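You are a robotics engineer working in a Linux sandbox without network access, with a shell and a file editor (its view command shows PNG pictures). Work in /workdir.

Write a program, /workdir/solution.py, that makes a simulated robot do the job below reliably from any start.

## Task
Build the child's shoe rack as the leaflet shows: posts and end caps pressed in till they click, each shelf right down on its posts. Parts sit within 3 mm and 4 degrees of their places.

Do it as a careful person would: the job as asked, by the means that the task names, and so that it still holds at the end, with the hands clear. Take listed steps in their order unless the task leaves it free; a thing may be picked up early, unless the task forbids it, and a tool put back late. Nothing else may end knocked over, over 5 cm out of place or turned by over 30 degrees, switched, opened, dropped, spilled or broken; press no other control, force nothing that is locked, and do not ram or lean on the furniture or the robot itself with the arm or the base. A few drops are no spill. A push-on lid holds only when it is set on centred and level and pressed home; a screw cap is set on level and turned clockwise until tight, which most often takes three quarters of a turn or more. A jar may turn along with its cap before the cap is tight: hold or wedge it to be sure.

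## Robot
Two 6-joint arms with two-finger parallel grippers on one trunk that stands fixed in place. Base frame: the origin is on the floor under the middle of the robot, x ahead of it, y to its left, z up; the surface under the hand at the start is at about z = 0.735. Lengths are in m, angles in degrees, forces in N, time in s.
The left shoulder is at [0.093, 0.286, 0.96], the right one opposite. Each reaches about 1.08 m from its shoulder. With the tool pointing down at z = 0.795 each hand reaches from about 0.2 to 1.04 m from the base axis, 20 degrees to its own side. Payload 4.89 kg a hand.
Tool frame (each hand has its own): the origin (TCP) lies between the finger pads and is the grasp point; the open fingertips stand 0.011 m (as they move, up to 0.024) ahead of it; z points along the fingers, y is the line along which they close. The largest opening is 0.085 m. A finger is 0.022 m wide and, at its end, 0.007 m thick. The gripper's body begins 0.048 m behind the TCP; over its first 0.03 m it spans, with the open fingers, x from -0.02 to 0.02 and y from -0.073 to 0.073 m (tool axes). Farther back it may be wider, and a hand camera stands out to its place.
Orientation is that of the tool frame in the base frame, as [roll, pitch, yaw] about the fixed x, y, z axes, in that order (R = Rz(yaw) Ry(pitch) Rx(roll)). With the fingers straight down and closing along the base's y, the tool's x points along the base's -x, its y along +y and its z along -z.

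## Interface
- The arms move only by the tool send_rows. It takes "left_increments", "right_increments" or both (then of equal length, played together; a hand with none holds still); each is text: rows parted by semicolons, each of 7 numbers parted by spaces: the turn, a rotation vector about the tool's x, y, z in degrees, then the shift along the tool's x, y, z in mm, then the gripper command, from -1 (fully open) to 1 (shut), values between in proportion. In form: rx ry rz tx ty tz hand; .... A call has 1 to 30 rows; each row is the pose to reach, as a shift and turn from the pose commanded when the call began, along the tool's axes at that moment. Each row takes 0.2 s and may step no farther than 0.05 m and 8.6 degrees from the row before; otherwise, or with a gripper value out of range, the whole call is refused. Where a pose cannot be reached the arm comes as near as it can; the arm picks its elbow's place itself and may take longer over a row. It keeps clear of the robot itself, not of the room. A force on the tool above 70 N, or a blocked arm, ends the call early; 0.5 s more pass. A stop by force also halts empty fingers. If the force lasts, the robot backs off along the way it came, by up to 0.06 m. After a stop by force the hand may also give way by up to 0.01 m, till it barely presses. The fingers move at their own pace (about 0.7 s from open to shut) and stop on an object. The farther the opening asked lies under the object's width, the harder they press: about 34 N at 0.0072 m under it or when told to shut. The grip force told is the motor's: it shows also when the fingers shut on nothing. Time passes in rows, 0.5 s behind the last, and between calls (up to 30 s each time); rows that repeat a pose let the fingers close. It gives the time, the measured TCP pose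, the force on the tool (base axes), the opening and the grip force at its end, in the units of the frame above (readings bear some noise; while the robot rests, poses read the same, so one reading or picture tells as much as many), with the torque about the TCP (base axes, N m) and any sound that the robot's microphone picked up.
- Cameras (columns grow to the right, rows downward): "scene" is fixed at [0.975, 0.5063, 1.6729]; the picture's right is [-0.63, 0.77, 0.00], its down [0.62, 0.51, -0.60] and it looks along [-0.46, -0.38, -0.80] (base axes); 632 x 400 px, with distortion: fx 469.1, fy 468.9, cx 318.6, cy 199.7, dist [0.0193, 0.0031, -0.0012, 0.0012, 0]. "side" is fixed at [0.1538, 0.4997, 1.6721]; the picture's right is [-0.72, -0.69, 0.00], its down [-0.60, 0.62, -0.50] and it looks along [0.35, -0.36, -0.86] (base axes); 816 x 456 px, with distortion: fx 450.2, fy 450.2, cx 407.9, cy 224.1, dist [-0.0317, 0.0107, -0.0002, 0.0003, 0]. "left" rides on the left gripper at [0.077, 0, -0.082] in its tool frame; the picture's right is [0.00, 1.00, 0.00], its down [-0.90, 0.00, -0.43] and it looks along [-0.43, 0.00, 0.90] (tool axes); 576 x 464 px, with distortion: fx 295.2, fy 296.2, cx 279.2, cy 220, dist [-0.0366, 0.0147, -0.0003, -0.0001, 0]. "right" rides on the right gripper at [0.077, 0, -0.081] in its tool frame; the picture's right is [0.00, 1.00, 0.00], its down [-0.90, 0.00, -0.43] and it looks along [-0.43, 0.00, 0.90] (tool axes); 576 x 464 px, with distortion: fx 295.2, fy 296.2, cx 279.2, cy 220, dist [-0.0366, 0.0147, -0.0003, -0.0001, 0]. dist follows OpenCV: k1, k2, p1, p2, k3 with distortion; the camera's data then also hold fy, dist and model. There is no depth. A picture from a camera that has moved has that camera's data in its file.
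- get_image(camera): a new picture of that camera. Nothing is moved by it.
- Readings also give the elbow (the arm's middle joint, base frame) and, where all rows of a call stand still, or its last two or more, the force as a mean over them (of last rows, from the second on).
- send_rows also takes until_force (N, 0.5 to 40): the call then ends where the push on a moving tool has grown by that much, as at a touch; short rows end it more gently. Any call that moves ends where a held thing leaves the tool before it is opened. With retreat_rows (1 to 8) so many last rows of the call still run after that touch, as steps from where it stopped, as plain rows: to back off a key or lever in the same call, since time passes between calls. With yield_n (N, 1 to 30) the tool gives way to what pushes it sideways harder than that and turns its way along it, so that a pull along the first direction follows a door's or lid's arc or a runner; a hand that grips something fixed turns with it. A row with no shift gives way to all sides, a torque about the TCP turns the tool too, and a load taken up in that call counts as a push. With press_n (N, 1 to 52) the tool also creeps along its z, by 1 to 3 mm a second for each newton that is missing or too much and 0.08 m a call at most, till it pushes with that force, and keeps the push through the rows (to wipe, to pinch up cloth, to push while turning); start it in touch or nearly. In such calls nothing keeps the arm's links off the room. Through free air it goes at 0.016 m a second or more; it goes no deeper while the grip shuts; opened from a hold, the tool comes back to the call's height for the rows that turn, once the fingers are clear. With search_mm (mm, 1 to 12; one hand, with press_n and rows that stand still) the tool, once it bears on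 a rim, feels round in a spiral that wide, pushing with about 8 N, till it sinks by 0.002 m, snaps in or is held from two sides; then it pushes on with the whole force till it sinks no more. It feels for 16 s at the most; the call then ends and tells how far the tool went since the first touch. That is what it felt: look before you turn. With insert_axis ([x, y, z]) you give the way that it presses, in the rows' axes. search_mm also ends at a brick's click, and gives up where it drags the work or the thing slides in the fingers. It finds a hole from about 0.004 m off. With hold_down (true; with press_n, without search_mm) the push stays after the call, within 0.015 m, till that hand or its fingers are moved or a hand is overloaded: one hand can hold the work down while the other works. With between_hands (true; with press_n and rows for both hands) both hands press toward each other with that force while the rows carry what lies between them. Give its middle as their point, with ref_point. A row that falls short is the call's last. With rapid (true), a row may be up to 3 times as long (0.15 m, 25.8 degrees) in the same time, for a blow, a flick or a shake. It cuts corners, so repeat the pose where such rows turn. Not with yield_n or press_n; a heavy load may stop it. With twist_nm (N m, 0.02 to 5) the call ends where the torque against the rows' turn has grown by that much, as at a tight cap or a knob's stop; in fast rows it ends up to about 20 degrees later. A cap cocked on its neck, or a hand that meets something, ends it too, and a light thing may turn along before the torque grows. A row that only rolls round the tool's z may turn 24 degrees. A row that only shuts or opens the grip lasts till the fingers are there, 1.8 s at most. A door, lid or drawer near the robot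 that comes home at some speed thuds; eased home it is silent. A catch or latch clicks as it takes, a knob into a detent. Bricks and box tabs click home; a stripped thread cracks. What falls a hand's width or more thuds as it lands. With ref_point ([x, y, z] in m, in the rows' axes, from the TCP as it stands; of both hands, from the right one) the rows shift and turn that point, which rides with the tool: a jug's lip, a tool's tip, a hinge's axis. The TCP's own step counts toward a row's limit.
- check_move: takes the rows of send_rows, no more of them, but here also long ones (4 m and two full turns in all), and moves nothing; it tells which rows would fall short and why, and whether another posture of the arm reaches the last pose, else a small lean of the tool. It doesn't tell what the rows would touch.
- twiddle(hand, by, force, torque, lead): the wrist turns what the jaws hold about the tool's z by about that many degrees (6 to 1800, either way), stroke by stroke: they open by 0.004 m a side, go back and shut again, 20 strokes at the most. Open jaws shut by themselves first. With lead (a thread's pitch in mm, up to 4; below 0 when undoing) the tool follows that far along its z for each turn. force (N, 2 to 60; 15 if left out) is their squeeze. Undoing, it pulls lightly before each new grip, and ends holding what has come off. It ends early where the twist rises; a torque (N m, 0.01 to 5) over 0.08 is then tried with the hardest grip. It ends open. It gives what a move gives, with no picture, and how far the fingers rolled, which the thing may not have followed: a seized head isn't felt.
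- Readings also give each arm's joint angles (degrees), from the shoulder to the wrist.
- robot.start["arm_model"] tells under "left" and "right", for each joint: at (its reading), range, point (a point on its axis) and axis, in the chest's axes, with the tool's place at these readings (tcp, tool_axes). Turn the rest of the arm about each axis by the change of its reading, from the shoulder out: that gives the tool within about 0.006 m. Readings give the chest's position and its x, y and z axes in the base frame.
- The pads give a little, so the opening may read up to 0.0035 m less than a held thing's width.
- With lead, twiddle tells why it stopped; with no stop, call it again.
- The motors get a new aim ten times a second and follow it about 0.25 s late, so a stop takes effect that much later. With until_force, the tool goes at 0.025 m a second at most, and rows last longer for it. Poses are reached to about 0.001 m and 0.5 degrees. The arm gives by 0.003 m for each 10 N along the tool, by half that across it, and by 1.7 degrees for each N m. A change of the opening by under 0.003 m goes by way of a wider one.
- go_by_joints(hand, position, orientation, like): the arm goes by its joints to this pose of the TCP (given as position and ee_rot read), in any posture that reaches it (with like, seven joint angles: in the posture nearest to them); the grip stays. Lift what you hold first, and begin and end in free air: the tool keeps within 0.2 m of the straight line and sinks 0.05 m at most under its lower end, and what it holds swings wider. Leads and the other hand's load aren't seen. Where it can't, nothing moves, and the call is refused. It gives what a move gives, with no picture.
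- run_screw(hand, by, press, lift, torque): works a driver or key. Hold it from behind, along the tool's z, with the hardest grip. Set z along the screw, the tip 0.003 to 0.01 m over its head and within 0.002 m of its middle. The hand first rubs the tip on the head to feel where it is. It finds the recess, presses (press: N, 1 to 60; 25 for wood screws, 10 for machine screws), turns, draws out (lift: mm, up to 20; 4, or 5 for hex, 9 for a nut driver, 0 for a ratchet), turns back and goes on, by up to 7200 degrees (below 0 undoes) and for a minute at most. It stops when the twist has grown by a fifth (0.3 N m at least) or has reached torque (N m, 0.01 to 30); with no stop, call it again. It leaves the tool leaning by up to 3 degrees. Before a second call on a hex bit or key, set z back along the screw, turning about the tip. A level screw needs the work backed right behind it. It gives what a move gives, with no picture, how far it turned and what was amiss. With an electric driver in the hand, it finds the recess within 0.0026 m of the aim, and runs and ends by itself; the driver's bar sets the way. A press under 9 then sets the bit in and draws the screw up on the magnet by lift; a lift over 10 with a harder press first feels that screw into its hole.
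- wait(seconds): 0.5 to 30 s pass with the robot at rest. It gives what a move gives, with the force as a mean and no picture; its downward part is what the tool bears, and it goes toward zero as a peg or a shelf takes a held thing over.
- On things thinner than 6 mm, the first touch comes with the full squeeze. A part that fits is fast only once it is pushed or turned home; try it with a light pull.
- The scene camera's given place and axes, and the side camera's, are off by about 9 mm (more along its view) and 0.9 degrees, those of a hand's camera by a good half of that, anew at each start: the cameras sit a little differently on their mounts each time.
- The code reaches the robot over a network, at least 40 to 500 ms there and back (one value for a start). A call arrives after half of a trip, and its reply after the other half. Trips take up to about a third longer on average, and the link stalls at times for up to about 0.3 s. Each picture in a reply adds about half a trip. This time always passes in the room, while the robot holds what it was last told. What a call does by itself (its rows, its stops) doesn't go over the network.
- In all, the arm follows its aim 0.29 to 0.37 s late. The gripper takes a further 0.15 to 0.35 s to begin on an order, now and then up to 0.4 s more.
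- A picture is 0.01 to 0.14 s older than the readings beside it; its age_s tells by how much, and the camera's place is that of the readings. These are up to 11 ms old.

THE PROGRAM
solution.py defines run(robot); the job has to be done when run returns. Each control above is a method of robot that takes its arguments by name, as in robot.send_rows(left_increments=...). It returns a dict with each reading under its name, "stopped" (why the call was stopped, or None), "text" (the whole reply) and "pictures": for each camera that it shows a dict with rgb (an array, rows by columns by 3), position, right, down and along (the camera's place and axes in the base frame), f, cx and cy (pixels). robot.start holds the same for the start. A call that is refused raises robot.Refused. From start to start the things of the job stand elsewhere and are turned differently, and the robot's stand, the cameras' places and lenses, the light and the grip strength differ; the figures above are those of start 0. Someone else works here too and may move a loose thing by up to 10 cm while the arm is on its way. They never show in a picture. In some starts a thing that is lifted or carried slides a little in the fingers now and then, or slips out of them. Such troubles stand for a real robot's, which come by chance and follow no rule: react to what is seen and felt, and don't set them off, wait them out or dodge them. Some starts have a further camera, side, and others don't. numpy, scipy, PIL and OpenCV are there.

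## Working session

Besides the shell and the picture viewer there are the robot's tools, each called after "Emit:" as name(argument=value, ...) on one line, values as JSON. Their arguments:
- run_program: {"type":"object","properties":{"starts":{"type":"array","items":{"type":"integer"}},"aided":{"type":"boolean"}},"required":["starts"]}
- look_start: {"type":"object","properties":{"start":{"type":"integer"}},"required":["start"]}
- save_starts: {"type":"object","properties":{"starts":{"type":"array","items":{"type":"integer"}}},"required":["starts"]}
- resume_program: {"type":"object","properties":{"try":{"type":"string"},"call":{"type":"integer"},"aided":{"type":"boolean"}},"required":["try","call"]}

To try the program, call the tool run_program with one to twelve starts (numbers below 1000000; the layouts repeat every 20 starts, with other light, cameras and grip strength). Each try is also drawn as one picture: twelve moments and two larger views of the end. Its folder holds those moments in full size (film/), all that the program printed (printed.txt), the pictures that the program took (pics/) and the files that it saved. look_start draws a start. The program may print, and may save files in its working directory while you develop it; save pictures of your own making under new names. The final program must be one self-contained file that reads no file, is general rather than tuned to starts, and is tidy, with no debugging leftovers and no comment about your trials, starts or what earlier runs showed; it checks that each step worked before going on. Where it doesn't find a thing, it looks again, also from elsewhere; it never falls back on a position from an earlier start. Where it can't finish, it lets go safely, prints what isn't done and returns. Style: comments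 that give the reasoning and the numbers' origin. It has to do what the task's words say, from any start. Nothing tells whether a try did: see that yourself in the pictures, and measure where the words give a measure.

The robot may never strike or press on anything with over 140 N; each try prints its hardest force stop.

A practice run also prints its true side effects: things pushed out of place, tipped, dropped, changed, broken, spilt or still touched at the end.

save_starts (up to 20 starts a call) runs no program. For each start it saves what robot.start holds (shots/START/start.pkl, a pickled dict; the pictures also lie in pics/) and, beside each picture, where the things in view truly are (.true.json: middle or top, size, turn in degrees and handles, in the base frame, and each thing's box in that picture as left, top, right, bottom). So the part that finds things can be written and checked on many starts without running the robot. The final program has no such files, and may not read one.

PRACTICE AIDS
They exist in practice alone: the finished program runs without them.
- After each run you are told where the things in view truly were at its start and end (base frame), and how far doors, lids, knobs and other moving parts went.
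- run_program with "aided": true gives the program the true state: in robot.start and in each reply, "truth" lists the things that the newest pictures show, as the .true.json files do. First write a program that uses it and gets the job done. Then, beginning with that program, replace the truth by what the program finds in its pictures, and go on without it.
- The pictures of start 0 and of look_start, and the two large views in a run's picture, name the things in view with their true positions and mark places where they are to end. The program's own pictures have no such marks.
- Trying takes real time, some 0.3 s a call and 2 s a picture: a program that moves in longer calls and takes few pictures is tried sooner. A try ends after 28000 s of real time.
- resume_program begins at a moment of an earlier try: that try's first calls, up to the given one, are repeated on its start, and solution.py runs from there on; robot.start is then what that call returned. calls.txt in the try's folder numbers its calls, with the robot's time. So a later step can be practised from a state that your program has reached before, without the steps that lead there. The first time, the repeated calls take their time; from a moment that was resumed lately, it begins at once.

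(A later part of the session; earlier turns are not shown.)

```bash
cd /workdir && cat src/a_parts.py src/c_motion.py
```

```text
"""Build the child's shoe rack: blue shelf, four posts, yellow shelf, four posts,
red shelf, four end caps, in the order that the leaflet shows.

Everything is measured with the hand cameras, by laying the outlines of the parts'
models on the edges in the pictures. Each part is looked at before it is grasped,
again in the fingers, and again over its place; a click, the depth reached and a
last look tell whether it is home. A part that has fallen is searched for, set
upright and fitted like any other.

Lengths are in m, angles in degrees, forces in N. A pose is a 4 x 4 matrix.
"""
import copy
import itertools

import cv2
import numpy as np
from numpy.linalg import inv, norm
from scipy.ndimage import map_coordinates
from scipy.spatial import ConvexHull, cKDTree
from scipy.spatial.distance import cdist
from scipy.spatial.transform import Rotation

# ------------------------------------------------------------------ poses

UP = np.array([0.0, 0.0, 1.0])


def frame(place=(0, 0, 0), axes=np.eye(3)):
    pose = np.eye(4)
    pose[:3, :3], pose[:3, 3] = axes, place
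    return pose


def apply(pose, points):
    return np.asarray(points, float) @ pose[:3, :3].T + pose[:3, 3]


def shifted(pose, by):
    return frame(by) @ pose


def twist(six):
    """The pose for a shift and a rotation vector (in radians)."""
    return frame(six[:3], cv2.Rodrigues(np.array(six[3:6], float))[0])


def turn(order, angles):
    return Rotation.from_euler(order, angles, degrees=True).as_matrix()


def rotvec(axes):
    return Rotation.from_matrix(axes).as_rotvec()


def down(yaw=0.0, pitch=0.0, roll=0.0):
    """Tool axes, fingers down, camera on the robot's side; pitch < 0 leans the wrist that way."""
    return turn('xyz', [roll, pitch, yaw]) @ np.diag([-1.0, 1.0, -1.0])


def swing(start, end):
    """The shortest rotation that takes one unit vector to another."""
    axis = np.cross(start, end)
    angle = np.arctan2(norm(axis), np.dot(start, end))
    return Rotation.from_rotvec(axis / max(norm(axis), 1e-12) * angle).as_matrix()


def tilt(pose):
    return np.degrees(np.arccos(np.clip(pose[2, 2], -1, 1)))


def heading(pose):
    return np.degrees(np.arctan2(pose[1, 0], pose[0, 0]))


def levelled(pose):
    """A shelf's pose made level; it is the same after half a turn, so its x is taken to point ahead."""
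    return frame(pose[:3, 3], turn('z', (heading(pose) + 90) % 180 - 90))


def between(start, end, stride, angle=7.5):
    """Poses after start, up to end, at most stride and angle apart (a row may turn 8.6)."""
    shift, spin = end[:3, 3] - start[:3, 3], rotvec(start[:3, :3].T @ end[:3, :3])
    count = int(max(norm(shift) / stride, np.degrees(norm(spin)) / angle)) + 1
    return [shifted(start @ twist([0, 0, 0, *spin * k / count]), shift * k / count)
            for k in range(1, count + 1)]


def through(corners, stride):
    """Poses along straight lines from the first corner through all the others."""
    return [pose for ends in zip(corners, corners[1:]) for pose in between(*ends, stride)]


# ------------------------------------------------------------------ the parts
# Sizes are those of the kit, measured from calibrated pictures. A shelf's origin is
# its middle, with x along the slats; that of a peg (post or cap) is the middle of
# its foot, with z along it.

TABLE = 0.735                 # given as approximate; the true height is measured
BOARD = 0.008                 # thickness of the work board that the kit lies on
SHELVES = ('blue', 'yellow', 'red')   # bottom to top, as on the leaflet
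PEGS = ('post', 'post', 'cap')        # what goes into the sockets of each
CORNERS = [np.array([x, y, 0.0]) for x in (0.096, -0.096) for y in (-0.121, 0.121)]
RIM = 0.018                   # a socket's mouth above and below the shelf's middle
DEPTH = 0.016                 # how far a peg goes into a socket
SLAT_TOP = 0.0113
SLAT_PITCH = 0.041
COUNT = {'post': 8, 'cap': 4}
LENGTH = {'post': 0.14, 'cap': 0.0295}
WIDTH = {'post': 0.019, 'cap': 0.028, 'shelf': 0.018}   # where the fingers take hold
STOREY = LENGTH['post'] + 2 * (RIM - DEPTH)
BLOCK_FLOOR = 0.004           # a post in its wooden block stands this far above the board


def lathe(profile, at=(0, 0, 0)):
    """Corners of a body of revolution with a profile of (radius, height) pairs."""
    angle = np.linspace(0, 2 * np.pi, 32, endpoint=False)
    return np.vstack([np.c_[r * np.cos(angle), r * np.sin(angle), np.full(32, z)]
                      for r, z in profile]) + at


def bar(middle, half, bevel=0.001):
    """Corners of a box with bevelled edges."""
    signs = np.array(list(itertools.product((-1, 1), repeat=3)))
    return np.vstack([middle + signs * (half - bevel * (1 - axis)) for axis in np.eye(3)])


# Each solid is a list of convex pieces.
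SOLID = {
    'shelf': [bar((0, SLAT_PITCH * k, 0.0062), (0.096, 0.0089, 0.0051)) for k in range(-2, 3)]
    + [bar((0.096 * s, 0, 0.0032), (0.0029, 0.110, 0.0096)) for s in (-1, 1)]
    + [bar((0, 0.121 * s, 0.0032), (0.085, 0.0029, 0.0096)) for s in (-1, 1)]
    + [lathe([(0.0128, -RIM), (0.0138, -0.017), (0.0138, 0.017), (0.0128, RIM)], corner)
       for corner in CORNERS],
    'post': [lathe([(0.008, 0), (0.0095, 0.0015), (0.0095, 0.1385), (0.008, 0.14)])],
    'cap': [lathe([(0.0085, 0), (0.0095, 0.001), (0.0095, 0.0155)]),
            lathe([(0.014, 0.0155), (0.014, 0.0256), (0.010, 0.0295)])],
    'block': [bar((0, 0, 0.011), (0.025, 0.105, 0.011))],
}
# The leaflet is an A3 card that leans back by 28.5 degrees; its origin is the middle of its foot.
CARD = [np.array([(x, y, z) for x, z in ((0, 0.002), (0.142, 0.263)) for y in (-0.21, 0.21)])]
BORES = [lathe([(0.0098, 0.0155)], corner) for corner in CORNERS]   # below the chamfer
POST_TOP = [lathe([(0.0078, 0.14)])]                                # the tube's dark inside


def filled(pieces, spacing=0.004):
    """Points that fill a solid, for the checks of clearance."""
    points = []
    for piece in pieces:
        grid = np.array(list(itertools.product(*[
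            np.linspace(low, high, int((high - low) / spacing) + 2)
            for low, high in zip(piece.min(0), piece.max(0))])))
        faces = ConvexHull(piece).equations
        points.append(grid[(grid @ faces[:, :3].T + faces[:, 3]).max(1) < 0.001])
    return np.vstack(points)


CLOUD = {kind: filled(pieces) for kind, pieces in SOLID.items()}


class Part:
    """A post, cap, shelf (named by its colour) or block, and where it is believed to be."""

    def __init__(self, name, pose):
        self.name, self.pose = name, pose
        self.kind = 'shelf' if name in SHELVES else name

    @property
    def middle(self):
        return apply(self.pose, UP * LENGTH.get(self.kind, 0) / 2)

    @property
    def fallen(self):
        return tilt(self.pose) > (2 if self.kind == 'shelf' else 12)


def solids(parts):
    return [apply(part.pose, piece) for part in parts for piece in SOLID[part.kind]]


def peg_pose(kind, middle, axis):
    """A peg is round, so its y may be taken level. Nearly on end, it stands on that end."""
    lean, bearing = np.degrees([np.arccos(np.clip(axis[2], -1, 1)), np.arctan2(axis[1], axis[0])])
    axes = turn('yz', [lean, bearing] if 12 < lean < 168 else [180 * (lean > 90), 0])
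    return frame(middle - axes[:, 2] * LENGTH[kind] / 2, axes)


def finger_balls(opening):
    """Balls (x, y, z, radius) in the tool frame that cover the fingers and their links.

    A fingertip rides on a link 0.05715 long, so it moves ahead as the grip closes:
    from 0.011 to 0.024 before the TCP, as the robot's description says.
    """
    y = max(opening, 0) / 2
    z = np.sqrt(0.05715 ** 2 - (y - 0.0048) ** 2) - 0.0766
    swung = np.arcsin(0.0376 / 0.05715) - np.arcsin((y - 0.0048) / 0.05715) - 0.12
    knee = (0.0306 + 0.0317 * np.cos(swung), 0.0317 * np.sin(swung) - 0.083)
    links = [  # the two ends (y, z), half the thickness, half the width along x
        ((y + 0.0035, z + 0.041), (y + 0.0035, z + 0.008), 0.0035, 0.011),
        ((y + 0.008, z + 0.024), (y + 0.011, z + 0.002), 0.005, 0.008),
        ((y + 0.010, z), (y + 0.026, z - 0.0065), 0.007, 0.0135),
        ((y + 0.026, z - 0.0065), knee, 0.007, 0.0135),
        ((y + 0.008, z), (0.0127, -0.0766), 0.007, 0.0195),
        (knee, (0.0306, -0.083), 0.007, 0.0135),
        ((0.005, -0.059), (0.02, -0.059), 0.011, 0.022)]
    return np.array([
        (x, side * u, v, radius)
        for start, end, radius, half in links
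        for u, v in np.linspace(start, end, int(norm(np.subtract(start, end)) / radius / 1.2) + 2)
        for x in np.linspace(radius - half, half - radius, int(1.5 * (half / radius - 1)) + 2)
        for side in (-1, 1)])


# The rest of the hand, with about 0.005 to spare: its body up to the flange, the
# camera on its stalk, and the box opposite the camera.
HAND_BALLS = np.array([(0, 0, z, 0.046) for z in (-0.1, -0.13, -0.16, -0.19)] + [
    (0.08, 0, -0.095, 0.03), (0.05, 0, -0.11, 0.025), (-0.045, 0, -0.095, 0.03)])


# ------------------------------------------------------------------ moving

OPEN = 0.085
SLOW = 0.003    # m a row (0.015 m/s) where a touch is expected
CARRY = 0.02    # m a row (0.1 m/s) with a part in the fingers
WRIST = 0.242   # from the TCP back to where the last two joints' axes cross
# Degrees kept from the two ends of each joint's range; the third joint is fixed. The arm's model
# is good to 0.006, and an elbow bent by 25 degrees stays 0.02 short of the full reach.
JOINT_SPARE = np.array([(6, 6, 0, 23, 6, 6, 6), (-6, -6, 0, -6, -6, -6, -6)])


class Trouble(Exception):
    """A step did not work; the text says what was seen or felt."""


class Arm:
    """One arm with its camera, and the part (load) that it holds at the pose grip."""

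    def __init__(self, robot, name, sounds):
        self.robot, self.name, self.side = robot, name, 1 if name == 'left' else -1
        self.width, self.load, self.grip, self.sounds = OPEN, None, None, sounds
        self.model = {key: np.array(value, float) for key, value in robot.start['arm_model'][name].items()}
        self.chest = frame(robot.start['chest position'], np.array(robot.start['chest axes']).T)
        self.read(robot.start)
        self.mount = inv(self.pose) @ camera_pose(robot.start['pictures'][name])
        self.camera_error = np.zeros(6)

    def read(self, reply):
        self.pose = frame(reply[self.name + '_position'], turn('xyz', reply[self.name + '_ee_rot']))
        self.joints = np.array(reply[self.name + '_joint angles'], float)
        self.tool_in_model = inv(self.links(self.joints)[-1]) @ self.pose   # so that it is exact right here
        self.opening = reply[self.name + '_opening']
        self.sounds.append(str(reply.get('heard')))
        if self.load and self.opening < 0.012:   # every part is 0.018 or more across
            name, self.load = self.load.name, None
            raise Trouble(f'the {name} has left the fingers')

    def look(self):
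        reply = self.robot.get_image(camera=self.name)
        self.sounds.append(str(reply.get('heard')))
        view = View(reply['pictures'][self.name], self.mount, self.camera_error, self.opening)
        self.pose = view.tool   # newer and finer than the last reading
        return view

    def rows(self, poses):
        """Rows from the measured pose: the commanded one isn't told, and the two drift apart."""
        steps = [inv(self.pose) @ pose for pose in poses]
        return {self.name + '_increments': '; '.join(
            ' '.join('%.3f' % number for number in
                     (*np.degrees(rotvec(step[:3, :3])), *step[:3, 3] * 1000, 1 - 2 * self.width / OPEN))
            for step in steps)}

    def move(self, *goals, stride=0.04, **guard):
        """Go through the goals in straight lines; False if the robot stopped on the way."""
        poses = through((self.pose, *goals), stride)
        for first in range(0, len(poses), 30):
            reply = self.robot.send_rows(**self.rows(poses[first:first + 30]), **guard)
            self.read(reply)
            if reply['stopped']:
                return False
        return True

    def rise(self, by, stride=CARRY):
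        self.move(shifted(self.pose, UP * by), stride=stride)

    def set_fingers(self, width):
        self.width = width
        self.move(self.pose)

    def settle(self, goal, points=((0, 0, 0),), within=0.0006):
        """Bring these points of the tool frame to where goal has them.

        A move ends a millimetre and half a degree off, so what is left is asked for again.
        """
        for attempt in range(6):
            miss = apply(goal, points) - apply(self.pose, points)
            if norm(miss[:, :2], axis=1).max() < within and abs(miss[:, 2].mean()) < 0.0015:
                return
            with_turn = attempt == 0 or (len(points) > 1 and attempt < 3)
            self.move(goal if with_turn else shifted(self.pose, 0.8 * miss.mean(0)), stride=CARRY / 2)

    def links(self, joints):
        """For each joint, the pose that takes the arm's model to where that link now is."""
        poses = [self.chest]
        for angle, axis, point in zip(np.radians(joints - self.model['at']), self.model['axis'], self.model['point']):
            poses.append(poses[-1] @ frame(point) @ twist([0, 0, 0, *axis * angle]) @ frame(-point))
        return np.array(poses[1:])

    def joint_points(self, links):
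        return np.einsum('kij,kj->ki', links[:, :3, :3], self.model['point']) + links[:, :3, 3]

    def solve(self, goal, joints):
        """Joint angles for a pose, in the posture of the given ones; None if out of reach."""
        low, high = self.model['range'].T + JOINT_SPARE
        low, high = np.minimum(low, self.joints - 1), np.maximum(high, self.joints + 1)
        for _ in range(30):
            links = self.links(joints)
            tool = links[-1] @ self.tool_in_model
            miss = np.r_[goal[:3, 3] - tool[:3, 3], rotvec(goal[:3, :3] @ tool[:3, :3].T)]
            if norm(miss) < 0.002:
                return joints if np.all((joints >= low) & (joints <= high)) else None
            axes = np.einsum('kij,kj->ki', links[:, :3, :3], self.model['axis'])
            slopes = np.c_[np.cross(axes, tool[:3, 3] - self.joint_points(links)), axes]
            change = slopes @ np.linalg.solve(slopes.T @ slopes + 1e-4 * np.eye(6), miss)
            joints = joints + np.degrees(change) * min(1, 0.3 / abs(change).max())
        return None

    def body_balls(self, pose, joints):
        """Balls that cover the forearm, the wrist's housings and the hand without its fingers."""
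        elbow, first, second = self.joint_points(self.links(joints))[3:6]
        wrist = apply(pose, (0, 0, -WRIST))
        return np.vstack([np.c_[np.linspace(elbow, first, 6), np.full(6, 0.06)],
                          np.c_[[second, (first + second) / 2, (second + wrist) / 2, wrist], np.full(4, 0.065)],
                          np.c_[apply(pose, HAND_BALLS[:, :3]), HAND_BALLS[:, 3]]])


# The workplace, in the layout's frame: on the table, under the middle of the bottom
# shelf's place, x away from the robot.
BOARD_AREA = np.array([(-0.23, -0.45), (0.12, 0.45)])
BLOCKS_AHEAD = 0.073
LEAFLET_AHEAD = 0.184         # give or take some centimetres; it is measured
TABLE_EDGE = -0.25
WALL = 0.594                  # on the left
TALLEST = 0.35                # nothing is higher than the finished rack
STANDOFF = 0.05               # height over the grasp from which a part is looked at


def from_leaflet(leaflet, points):
    """Distance from a wedge that holds the card and the stand behind it."""
    x, y, z = apply(inv(leaflet), points).T
    return np.max([0.477 * z - 0.879 * x - 0.001, abs(y) - 0.225, z - 0.27], 0)


def on_board(points):
    return np.all((points[..., :2] > BOARD_AREA[0]) & (points[..., :2] < BOARD_AREA[1]), -1)


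class Room:
    """All that an arm must keep clear of: workplace, parts and the other arm."""

    def __init__(self, layout, leaflet, parts, other_arm):
        self.to_layout, self.leaflet = inv(layout), leaflet
        self.tree = cKDTree(np.vstack([np.zeros((1, 3))] + [apply(part.pose, CLOUD[part.kind]) for part in parts]),
                            balanced_tree=False)
        self.other = other_arm.body_balls(other_arm.pose, other_arm.joints)

    def gap(self, points, radii=0.0):
        """The least room, up to some centimetres, between these balls and anything else."""
        local = apply(self.to_layout, points)
        other = norm(points[:, None] - self.other[:, :3], axis=2) - self.other[:, 3] - 0.03
        return np.min(np.min([local[:, 2] - BOARD * on_board(local), WALL - local[:, 1],
                              self.tree.query(points, distance_upper_bound=np.max(radii) + 0.06)[0],
                              from_leaflet(self.leaflet, points), other.min(1)], 0) - radii)

    def allows(self, arm, poses, margin, width, load=None, joints=None):
        """The joint angles at the last pose if all can be reached with margin to spare, else None.

        load: points in the tool frame that are carried along.
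        """
        hand, joints = np.vstack([finger_balls(width), HAND_BALLS]), arm.joints if joints is None else joints
        for pose in poses:
            if self.gap(apply(pose, hand[:, :3]), hand[:, 3]) < margin:
                return None
            if load is not None and self.gap(apply(pose, load)) < margin:
                return None
        for pose in poses:
            joints = arm.solve(pose, joints)
            if joints is None:
                return None
            body = arm.body_balls(pose, joints)
            if self.gap(body[:, :3], body[:, 3]) < margin:
                return None
        return joints

    def way_out(self, balls, along):
        """Shifts that lead these balls from a narrow place up into the open, or None.

        Each step goes where there is most room; along is one more direction worth trying.
        """
        ways = np.array([UP, along] + [turn('yz', [lean, bearing])[:, 2]
                                       for lean in (25, 50, 80) for bearing in range(0, 360, 45)]) * 0.012
        shifts, needed = [np.zeros(3)], 5
        while balls[:, 2].min() + shifts[-1][2] < TABLE + TALLEST:
            gaps = [self.gap(balls[:, :3] + shifts[-1] + ways[0], balls[:, 3])]
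            if gaps[0] < 0.01:
                gaps += [self.gap(balls[:, :3] + shifts[-1] + way, balls[:, 3]) for way in ways[1:]]
                needed = max(needed, len(shifts) + 1)
            best = np.argmax(np.minimum(gaps, 0.01) + 0.15 * ways[:len(gaps), 2])
            if gaps[best] < min(0.0005 * len(shifts), 0.003) or len(shifts) > 50:
                return None
            shifts.append(shifts[-1] + ways[best])
        return (shifts + [shifts[-1] + UP * STANDOFF])[1:needed]

    def route(self, arm, goal, width):
        """Corners of the lowest clear way to goal: up as far as needed, across, and down."""
        load = None
        if arm.load:
            cloud = CLOUD[arm.load.kind]
            load = apply(arm.grip, cloud[::max(1, len(cloud) // 500)])
        lowest = min(arm.pose[2, 3], goal[2, 3])
        for height in np.arange(lowest, max(lowest + 0.01, TABLE + 0.56), 0.02):
            up, over = [shifted(pose, UP * max(0, height - pose[2, 3])) for pose in (arm.pose, goal)]
            joints = self.allows(arm, [up] + between(up, over, 0.025), 0.015, width, load)
            if joints is not None and self.allows(arm, between(over, goal, 0.02), 0.0, width, load, joints) is not None:
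                return [corner for corner, end in ((up, arm.pose), (over, goal)) if corner[2, 3] > end[2, 3]] + [goal]
        return None
```

```bash
cd /workdir && cat src/b_vision.py
```

```text
# ------------------------------------------------------------------ seeing

# Colours are told by ratios of the channels, which hardly change with the light.
# Each shelf has weights for log R, G, B and a bound between it and the wood.
HUE = {'blue': ((-1, 0, 1), 0.25), 'red': ((1, -1, 0), 0.52), 'yellow': ((-1, 2, -1), 0.42)}
CELL = 0.002                  # a pixel of the plan views that are searched


def cue_of(colours, cue):
    """How much colours look like a shelf's plastic, a white cap or a dark hole."""
    logs = np.log(colours + 8)
    if cue in HUE:
        return logs @ np.float32(HUE[cue][0])
    if cue == 'white':
        return 1.2 * logs.min(-1) - logs.max(-1)
    return -logs.max(-1)


def sample(image, pixels, order=1):
    return map_coordinates(image, [pixels[..., 1], pixels[..., 0]], order=order, mode='nearest')


def camera_pose(picture):
    axes = np.array([picture['right'], picture['down'], picture['along']]).T
    return frame(picture['position'], Rotation.from_matrix(axes).as_matrix())


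class View:
    """A hand camera's picture, undistorted, with its pose and what the fingers hide."""

    def __init__(self, picture, mount, error, opening):
        self.lens = np.array([[picture['f'], 0, picture['cx']],
                              [0, picture['fy'], picture['cy']], [0, 0, 1]])
        size = picture['rgb'].shape[1::-1]
        maps = cv2.initUndistortRectifyMap(self.lens, np.array(picture['dist'], float), None,
                                           self.lens, size, cv2.CV_32FC1)
        rgb = cv2.remap(picture['rgb'], *maps, cv2.INTER_CUBIC, borderMode=cv2.BORDER_REPLICATE)
        self.rgb = cv2.GaussianBlur(rgb.astype(np.float32), (0, 0), 0.6)
        self.told = camera_pose(picture)
        self.tool = self.told @ inv(mount)
        self.correct(error)
        self.hidden = np.ones(size[::-1], np.uint8)
        self.hidden[3:-3, 3:-3] = 0
        balls = finger_balls(opening)
        spots = apply(self.eye @ self.tool, balls[:, :3])
        for depth, (u, v), radius in zip(spots[:, 2], self.pixels(spots), balls[:, 3]):
            if depth > 0.015:
                cv2.circle(self.hidden, (int(u), int(v)), int(picture['f'] * radius / depth + 3), 1, -1)

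    def correct(self, error):
        """Allow for how the camera sits on its mount; eye takes the base frame to its own."""
        self.eye = inv(self.told @ twist(error))
        self.place = inv(self.eye)[:3, 3]

    def pixels(self, points):
        return (points @ self.lens.T)[..., :2] / np.maximum(points[..., 2:], 1e-3)

    def hull(self, points):
        """Pixels of a convex piece's corners, and the indices of those on its outline."""
        pixels = self.pixels(points)
        return pixels, cv2.convexHull(pixels.astype(np.float32), returnPoints=False)[:, 0]

    def cover(self, mask, pieces, seen_as):
        """Paint into mask what these pieces, at that pose before the camera, cover."""
        for piece in pieces:
            points = apply(seen_as, piece)
            if points[:, 2].min() > 0.01:
                pixels, rim = self.hull(points)
                cv2.fillConvexPoly(mask, np.int32(pixels[rim] * 16), 1, shift=4)
        return mask

    def without(self, pieces, border):
        """This view with these pieces, and a border of so many pixels round them, marked as hidden."""
        view = copy.copy(self)
        view.hidden = cv2.dilate(self.cover(self.hidden.copy(), pieces, self.eye), np.ones((2 * border + 1,) * 2))
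        return view

    def plan(self, image, corner, size):
        """An image of this view as a map of the level plane through corner; NaN if unseen."""
        cells = frame(corner) @ np.array([[0, CELL, 0], [CELL, 0, 0], [0, 0, 0], [0, 0, 1]])
        image = np.where(self.hidden, np.nan, image).astype(np.float32)
        return cv2.warpPerspective(image, self.lens @ (self.eye @ cells)[:3], size[::-1],
                                   flags=cv2.INTER_LINEAR | cv2.WARP_INVERSE_MAP, borderValue=np.nan)


def outline(view, pieces, seen_as, spacing=4):
    """Model points, about spacing pixels apart, on the visible outline, and its normals."""
    points, normals = [np.zeros((0, 3))], [np.zeros((0, 2))]
    for piece in pieces:
        seen = apply(seen_as, piece)
        if seen[:, 2].min() < 0.01:
            continue
        pixels, a = view.hull(seen)
        b = np.roll(a, -1)
        side = pixels[b] - pixels[a]
        length = norm(side, axis=1) + 1e-9
        ends = np.cumsum(length)
        way = np.linspace(0, ends[-1], int(np.clip(ends[-1] / spacing, 16, 400)), endpoint=False)
        k = np.searchsorted(ends, way, 'right')
        share = 1 - (ends[k] - way) / length[k]
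        share *= seen[a[k], 2] / (share * seen[a[k], 2] + (1 - share) * seen[b[k], 2])  # perspective
        points.append(piece[a[k]] + (piece[b[k]] - piece[a[k]]) * share[:, None])
        normals.append(side[k, ::-1] * (1, -1) / length[k, None])
    points, normals = np.vstack(points), np.vstack(normals)
    pixels = view.pixels(apply(seen_as, points))
    covered = view.cover(view.hidden.copy(), pieces, seen_as)
    lost = (sample(view.hidden, pixels, 0) | sample(covered, pixels + 2.5 * normals, 0)
            | sample(covered, pixels + 4 * normals, 0))
    return points[lost == 0], normals[lost == 0]


def edges(view, pixels, normals, cue, reach):
    """For each pixel the offset along its normal of the best edge within reach, and its strength.

    The cue chooses the edge (with 'any', every change of colour counts). Its exact place
    comes from the plain colours, since a logarithm would draw it to the darker side.
    """
    offsets = np.arange(-reach - 1.5, reach + 1.6, 0.5)
    line = pixels[:, None] + normals[:, None] * offsets[:, None]
    colours = np.stack([sample(view.rgb[..., c], line) for c in range(3)], -1)
    if cue == 'any':
        slope = norm(np.gradient(np.log(colours + 8), 0.5, axis=1), axis=2) / np.sqrt(3)
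    else:
        slope = -np.gradient(cue_of(colours, cue), 0.5, axis=1)
    best = 3 + (slope * np.exp(-0.2 * (offsets / reach) ** 2))[:, 3:-3].argmax(1)
    row, near = np.arange(len(pixels)), best[:, None] + np.arange(-3, 4)
    strength = slope[row, best] * (slope[row, best] > 0.97 * slope[row[:, None], near].max(1))
    weight = np.einsum('ijc,ic->ij', np.gradient(colours, axis=1)[row[:, None], near],
                       colours[row, best + 3] - colours[row, best - 3])
    weight = np.maximum(weight - 0.4 * weight.max(1, keepdims=True), 0) + 1e-9
    return (weight * offsets[near]).sum(1) / weight.sum(1), strength


FAINT = 0.02   # the least change of a cue per pixel that is an edge and not grain


def match(view, pieces, cue, seen_as, reach):
    """Outline points with their normals, and the pixels and strengths of the edges found."""
    points, normals = outline(view, pieces, seen_as, 4 if cue in HUE else 2)
    seen = apply(seen_as, points)
    if cue == 'bore':   # beyond some 42 degrees the near rim hides the chamfer's edge
        open_to_view = -seen @ seen_as[:3, 2] > 0.74 * norm(seen, axis=1)
        points, normals, seen = points[open_to_view], normals[open_to_view], seen[open_to_view]
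    pixels = view.pixels(seen)
    offset, strength = edges(view, pixels, normals, cue, reach)
    return points, normals, pixels + normals * offset[:, None], strength


def track(sights, spread, reaches):
    """Find the numbers x that lay the outlines on the pictures' edges (robust Gauss-Newton).

    A sight is (view, pieces, cue, pose before the camera as a function of x). x is expected
    within spread of zero; the search reaches fewer pixels each round. Also gives, for each
    sight, how many outline points lie within a pixel of an edge and how many are visible.
    """
    x, prior = np.zeros(len(spread)), np.array(spread, float) ** -2

    def misses(x):
        return [np.sum((view.pixels(apply(seen_as(x), points)) - goal) * normals, 1)[strength > FAINT]
                for (view, _, _, seen_as), (points, normals, goal, strength) in zip(sights, found)]

    for reach in reaches:
        found = [match(view, pieces, cue, seen_as(x), reach) for view, pieces, cue, seen_as in sights]
        for _ in range(3):
            miss = np.concatenate(misses(x))
            slopes = np.stack([(np.concatenate(misses(x + nudge * 1e-5)) - miss) / 1e-5
                               for nudge in np.eye(len(x))], 1)
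            weighted = slopes.T / (1 + (4 * miss / reach) ** 2)
            x = x - np.linalg.solve(weighted @ slopes + np.diag(prior), weighted @ miss + prior * x)
    return x, np.array([(np.sum(abs(miss) < 1), len(f[0])) for miss, f in zip(misses(x), found)])


def marks(part, free=range(4)):
    """What is looked for of a part: (pieces, cue) pairs. free names a shelf's empty sockets."""
    if part.kind == 'shelf':
        return [(SOLID['shelf'], part.name), ([BORES[k] for k in free], 'bore')]
    if part.kind == 'cap':
        return [(SOLID['cap'], 'white')]
    return [(POST_TOP, 'dark'), (SOLID['post'], 'any')]


def fit(views, looks, pose, spread, pivot=None, reaches=(7, 4, 2)):
    """Refine a pose; gives it and the share of the first mark's outline that the pictures bear out.

    spread says how far it may shift (m) along and turn (degrees) about the axes of pivot.
    """
    pivot = frame(pose[:3, 3]) if pivot is None else pivot
    rest = inv(pivot) @ pose
    sights = [(view, pieces, cue, lambda x, start=view.eye @ pivot: start @ twist(x) @ rest)
              for pieces, cue in looks for view in views]
    x, tally = track(sights, np.r_[spread[:3], np.radians(spread[3:])], reaches)
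    hits, visible = tally[:len(views)].sum(0)
    return pivot @ twist(x) @ rest, hits / max(visible, 16)


def outline_score(views, looks, pose, reach=1.5):
    """How clear the edges are within reach of the outline."""
    strengths = [match(view, pieces, cue, view.eye @ pose, reach)[3] for pieces, cue in looks for view in views]
    return np.mean([np.sqrt(np.maximum(s, 0)).sum() / (len(s) + 10) for s in strengths])


def likeliest(views, looks, poses, reach=1.5):
    return max(poses, key=lambda pose: outline_score(views, looks, pose, reach))


def window(middle, half):
    """Corner and size in cells of a plan view that reaches half (x, y) round middle."""
    return np.array(middle) - (*half, 0), tuple(int(2 * h / CELL) for h in half)


def search_shelf(view, colour, middle, half=(0.45, 0.7)):
    """The level pose, at the height of middle, at which a shelf best explains its colour."""
    corner, size = window(middle + UP * SLAT_TOP / 2, half)
    plan = np.nan_to_num(view.plan(np.sign(cue_of(view.rgb, colour) - HUE[colour][1]), corner, size))
    plan = cv2.resize(plan, None, fx=0.5, fy=0.5, interpolation=cv2.INTER_AREA)
    best = (-np.inf, None)
    for yaw in range(-90, 90, 3):
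        # +1 on the plastic, a little below 0 in the gaps and round the shelf.
        pattern = np.zeros((101, 101), np.float32)
        for pieces, value in (([bar((0, 0, 0), (0.125, 0.15, 0.01))], -0.7), (SOLID['shelf'], 1)):
            for piece in pieces:
                cells = (piece @ turn('z', yaw).T)[:, 1::-1] / (2 * CELL) + 50
                cv2.fillConvexPoly(pattern, cv2.convexHull(np.int32(cells * 16)), value, shift=4)
        score = cv2.filter2D(plan, -1, pattern, borderType=cv2.BORDER_CONSTANT)
        cell = np.array(np.unravel_index(score.argmax(), score.shape))
        if score.max() > best[0]:
            place = [*(corner[:2] + (2 * cell + 0.5) * CELL), middle[2]]
            best = (score.max(), frame(place, turn('z', yaw)))
    return best[1]


def search_leaflet(views, near):
    """The pose of the white card on the table near this one: its foot's line first, then its ends."""
    looks, found = [(CARD, 'white')], []
    poses = [near @ frame((ahead / 100, 0, 0), turn('z', yaw)) for ahead in range(-5, 6) for yaw in range(-18, 19, 2)]
    for pose in sorted(poses, key=lambda pose: -outline_score(views, looks, pose, 4))[:5]:
        pose = likeliest(views, looks + [(CARD, 'any')], [pose @ frame((0, aside / 200, 0)) for aside in range(-32, 33)], 3)
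        found.append(fit(views, looks, pose, (0.005, 0.005, 0.0001, 0.001, 0.001, 1), reaches=(5, 3, 2)))
    return max(found, key=lambda one: one[1])[0]


def peaks(score, corner, least, apart):
    """(score, place) of the summits of a plan of scores, best first."""
    score = np.nan_to_num(score, nan=-9).astype(np.float32)
    cells = np.argwhere((score > least) & (score == cv2.dilate(score, np.ones((int(apart / CELL) | 1,) * 2))))
    return sorted(((score[i, j], corner + (i * CELL, j * CELL, 0)) for i, j in cells), key=lambda p: -p[0])


def raised(plan, view, corner, rise):
    """A view's plan as it would be for things that lie higher than corner by rise."""
    scale, nadir = 1 - rise / (view.place[2] - corner[2]), (view.place - corner)[1::-1] / CELL
    return cv2.warpAffine(plan, np.c_[np.eye(2) * scale, nadir * (1 - scale)], plan.shape[::-1], borderValue=np.nan)


CONTRAST = {'post': 0.8, 'cap': 0.6, 'speck': 0.07}   # the spot score of a clear one


def spot_scores(view, kind, corner, size):
    """How much each cell stands out from all round it as a post's dark top, a white cap or any speck.

    The table has a cap's colour. There it shows as a speck: by its shading and shadow the
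    brightness varies in all directions, as it doesn't along a straight edge.
    """
    logs = np.log(view.rgb + 8)
    if kind == 'speck':
        plan = view.plan(logs.mean(-1), corner, size)
        x, y = np.nan_to_num(np.gradient(plan))
        xx, xy, yy = [cv2.GaussianBlur(product, (0, 0), 0.008 / CELL) for product in (x * x, x * y, y * y)]
        return np.where(np.isnan(plan), np.nan, np.sqrt(abs(xx + yy - np.hypot(xx - yy, 2 * xy)) / 2))
    light = logs.max(-1) - np.median(logs.max(-1)[view.hidden == 0])
    colour = np.ptp(logs, axis=-1)   # below 0.3 for grey under any colour cast; wood has 0.35 and more
    if kind == 'post':
        image, wrong, radii = -light - colour / 2, (light > -0.15) | (colour > 0.4), (0.004, 0.011)
    else:
        image, wrong, radii = cue_of(view.rgb, 'white'), (light < 0) | (colour > 0.35), (0.006, 0.024)
    plan, compass = view.plan(image, corner, size), np.arange(8) * np.pi / 4
    inside, outside = [
        np.sort([np.roll(plan, cells, (0, 1)) for cells in
                 np.rint(np.c_[np.cos(compass), np.sin(compass)] * radius / CELL).astype(int)], 0)
        for radius in radii]
    return (inside[1] - outside[-3]) * (1 - view.plan(wrong, corner, size))


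def find_spots(views, kind, middle, span):
    """Spots, from the height of middle up by span, that several views agree on.

    Gives (score, place, the four views that show it best) for each, the clearest first.
    """
    corner, size = window(middle, (0.45, 0.64))
    plans, spots = [spot_scores(view, kind, corner, size) for view in views], []
    for rise in np.arange(0, span, 0.004):
        scores = np.array([raised(plan, view, corner, rise) for plan, view in zip(plans, views)])
        witnesses = np.isfinite(scores).sum(0).clip(2, 4)   # a place near the table's ends is in few views
        agreed = np.sort(np.nan_to_num(scores / CONTRAST[kind]).clip(0, 1), 0)[-4:].sum(0) / witnesses
        for score, place in peaks(agreed, corner + UP * rise, 0.28, 0.02):
            row, column, _ = np.rint((place - corner) / CELL).astype(int)
            spots.append((score, place, [views[k] for k in np.argsort(-scores[:, row, column])[:4]]))
    return sorted(spots, key=lambda spot: -spot[0])


# A cap rests on its foot, on its crown, on the side of its head, or on the rims of head and foot.
CAP_RESTS = [np.eye(3), turn('y', 180)] + [turn('yz', [lean, yaw]) for lean in (74, 90) for yaw in range(0, 360, 30)]


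def fit_cap(views, cue, middle, gap):
    """The pose of a cap that lies anyhow about this place, and the share of its outline that is seen.

    From above, one on its head looks like an upright one that lies lower. gap tells how far points
    are from all else: the cap has to rest on something.
    """
    looks, fits = [(SOLID['cap'], cue)], []
    for rests, lowest in ((CAP_RESTS[:1], 0.007), (CAP_RESTS[1:2], 0.019), (CAP_RESTS[2:], 0.007)):
        pose = likeliest(views, looks, [frame(middle - axes[:, 2] * 0.018 - UP * lower, axes)
                                        for axes in rests for lower in np.arange(0, lowest, 0.006)], 3)
        pose, share = fit(views, looks, pose, (0.003, 0.003, 0.003, 4, 4, 15), frame(middle), (4, 3, 2))
        afloat = max(abs(gap(apply(pose, CLOUD['cap']))) - 0.003, 0)
        fits.append((outline_score(views, looks, pose, 1) + share / 2 - 20 * afloat, pose, share))
    return max(fits, key=lambda found: found[0])[1:]


class Rods:
    """Finds posts that lie or lean anyhow, as two straight edges with grey steel between.

    A rod is a row of six numbers: its middle and its direction.
    """

    def __init__(self, views, floor):
        self.views, self.floor, self.maps = views, floor, []
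        for view in views:
            logs = np.log(view.rgb + 8)
            down_, right = np.gradient(logs, axis=(0, 1))
            light = logs.sum(-1)
            logs -= np.median(logs[light > np.percentile(light, 80)], 0)   # the table, under this light
            grey = np.clip(3 - np.ptp(logs, axis=-1) / 0.12, 0, 1) * np.clip(logs.mean(-1) / 0.3 + 2.5, 0, 1)
            tensor = [(a * b).mean(-1) for a, b in ((right, right), (right, down_), (down_, down_))]
            self.maps.append(np.dstack([*tensor, grey]) * (1 - view.hidden[..., None]))

    def score_in(self, k, rods):
        """From 0 to 1: both sides are edges all along, and neither goes on beyond the ends."""
        view = self.views[k]
        stations = np.r_[np.linspace(-0.065, 0.065, 14), -0.09, -0.078, 0.078, 0.09][:, None]
        way = rods[:, None, 3:] @ view.eye[:3, :3].T
        axis = apply(view.eye, rods[:, None, :3]) + stations * way
        across = np.cross(way, axis)
        across *= WIDTH['post'] / 2 / norm(across, axis=-1, keepdims=True)
        pixels = np.float32(view.pixels(axis + across * np.array([-1, 1, 0])[:, None, None, None]))
        run = pixels[2, :, 13] - pixels[2, :, 0]
        c, s = (run / (norm(run, axis=1, keepdims=True) + 1e-6)).T[..., None]
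        xx, xy, yy, grey = np.moveaxis([cv2.remap(self.maps[k], p, None, cv2.INTER_LINEAR) for p in pixels], -1, 0)
        along = np.maximum(c * c * xx + 2 * c * s * xy + s * s * yy, 0)
        edge = np.maximum(np.sqrt(np.maximum(xx + yy - along, 0)) - 2 * np.sqrt(along), 0)[:2]
        edge /= edge + 0.03
        sides = np.sqrt(edge[..., :14].mean(-1).prod(0)) * grey[2, :, :14].mean(-1)
        beyond = (edge[..., 14:].min(0) * grey[2, :, 14:]).reshape(-1, 2, 2).mean(-1).max(-1)
        return sides - 0.5 * beyond

    def score(self, rods):
        """The mean of the better views, since in others something may be in the way. None is under the table."""
        scores = np.sort(np.nan_to_num([self.score_in(k, rods) for k in range(len(self.views))]), 0)
        lowest = rods[:, 2] - abs(rods[:, 5]) * LENGTH['post'] / 2
        return scores[-np.clip(len(scores) // 2, 2, 4):].mean(0) - 30 * np.maximum(self.floor + 0.007 - lowest, 0)

    def seeds(self, k, height):
        """Level rods at that height through the grey pixels at which edges run one way, best first."""
        view = self.views[k]
        xx, xy, yy, _ = np.moveaxis(cv2.GaussianBlur(self.maps[k], (0, 0), 4), -1, 0)
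        clear = np.hypot(xx - yy, 2 * xy) > 0.5 * (xx + yy) + 1e-4
        v, u = np.nonzero(clear & (self.maps[k][..., 3] > 0.5))
        v, u = [a[:: len(a) // 20000 + 1] for a in (v, u)]
        angle = np.arctan2(2 * xy, xx - yy)[v, u] / 2
        rays = np.array([np.c_[u - step * np.sin(angle), v + step * np.cos(angle), np.ones(len(u))] for step in (0, 5)])
        rays = rays @ inv(view.lens).T @ view.eye[:3, :3]
        here, ahead = view.place + rays * (height - view.place[2]) / rays[..., 2:]
        rods = np.c_[here, (ahead - here) / norm(ahead - here, axis=1, keepdims=True)]
        score = self.score_in(k, rods)
        return rods[np.argsort(-score)[:np.sum(score > 0.2)]]

    def refine(self, rod, eye):
        """Climb to the best rod near by. Seen from eye it hardly changes: mostly its depth and slope do."""
        chance = np.random.default_rng(0)
        for size in (1, 1, 0.6, 0.4, 0.3, 0.2, 0.1):
            sight = (rod[:3] - eye) / norm(rod[:3] - eye)
            side = np.cross(sight, rod[3:])
            steps = np.array([np.r_[0.02 * sight, 0, 0, 0], np.r_[0.012 * rod[3:], 0, 0, 0], np.r_[0.001 * side, 0, 0, 0],
                              np.r_[0, 0, 0, 0.3 * sight], np.r_[0, 0, 0, 0.02 * side]])
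            rods = np.vstack([rod, rod + chance.normal(0, size, (300, 5)) @ steps])
            rods[:, 3:] /= norm(rods[:, 3:], axis=1, keepdims=True)
            rod = rods[self.score(rods).argmax()]
        return rod

    def find(self, height, possible):
        """The best few rods of each view; possible tells for places whether a post may lie there."""
        found = []
        for k, view in enumerate(self.views):
            rods = self.seeds(k, height)
            rods = rods[possible(rods[:, :3])]
            for _ in range(4):
                if len(rods):
                    found.append(self.refine(rods[0], view.place))
                    rods = rods[norm(rods[:, :3] - rods[0, :3], axis=1) > 0.04]
        return found


def search_fallen_shelf(views, colour, near):
    """The pose, level or not, at which a shelf best explains its colour in several views.

    Many poses are tried at random, and the better ones varied less and less, on ever sharper masks.
    """
    grid = np.array(list(itertools.product(np.arange(-0.126, 0.13, 0.015), np.arange(-15, 16) * 0.01025, [0.006])))
    plastic = cKDTree(CLOUD['shelf']).query(grid)[0] < 0.003
    weights = np.where(plastic, 1 / plastic.sum(), -1 / (~plastic).sum())
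    masks = [np.float32(cue_of(view.rgb, colour) > HUE[colour][1]) * (1 - view.hidden) for view in views]
    chance, found = np.random.default_rng(0), []
    for yaw in range(0, 180, 30):
        poses = np.array([frame(near, turn('z', yaw))] * 12)
        for size in np.geomspace(1, 0.015, 16):
            changes = chance.normal(0, size, (40 * len(poses), 6)) * (0.08, 0.08, 0.08, 0.4, 0.4, 0.2)
            poses = np.repeat(poses, 40, 0)
            changes[::40] = 0
            poses[:, :3, :3] = Rotation.from_rotvec(changes[:, 3:]).as_matrix() @ poses[:, :3, :3]
            poses[:, :3, 3] += changes[:, :3]
            score = 0
            for view, mask in zip(views, masks):
                seen = view.eye @ poses
                pixels = view.pixels(grid @ seen[:, :3, :3].transpose(0, 2, 1) + seen[:, None, :3, 3])
                blurred = cv2.GaussianBlur(mask, (0, 0), 1 + 14 * size)
                score = score + cv2.remap(blurred, np.float32(pixels), None, cv2.INTER_LINEAR) @ weights
            poses = poses[np.argsort(-score)[:12]]
        found.append((score.max(), poses[0]))
    best = max(found, key=lambda one: one[0])[1]
    return best if best[2, 2] > 0 else best @ frame((0, 0, 0.012), turn('x', 180))
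```

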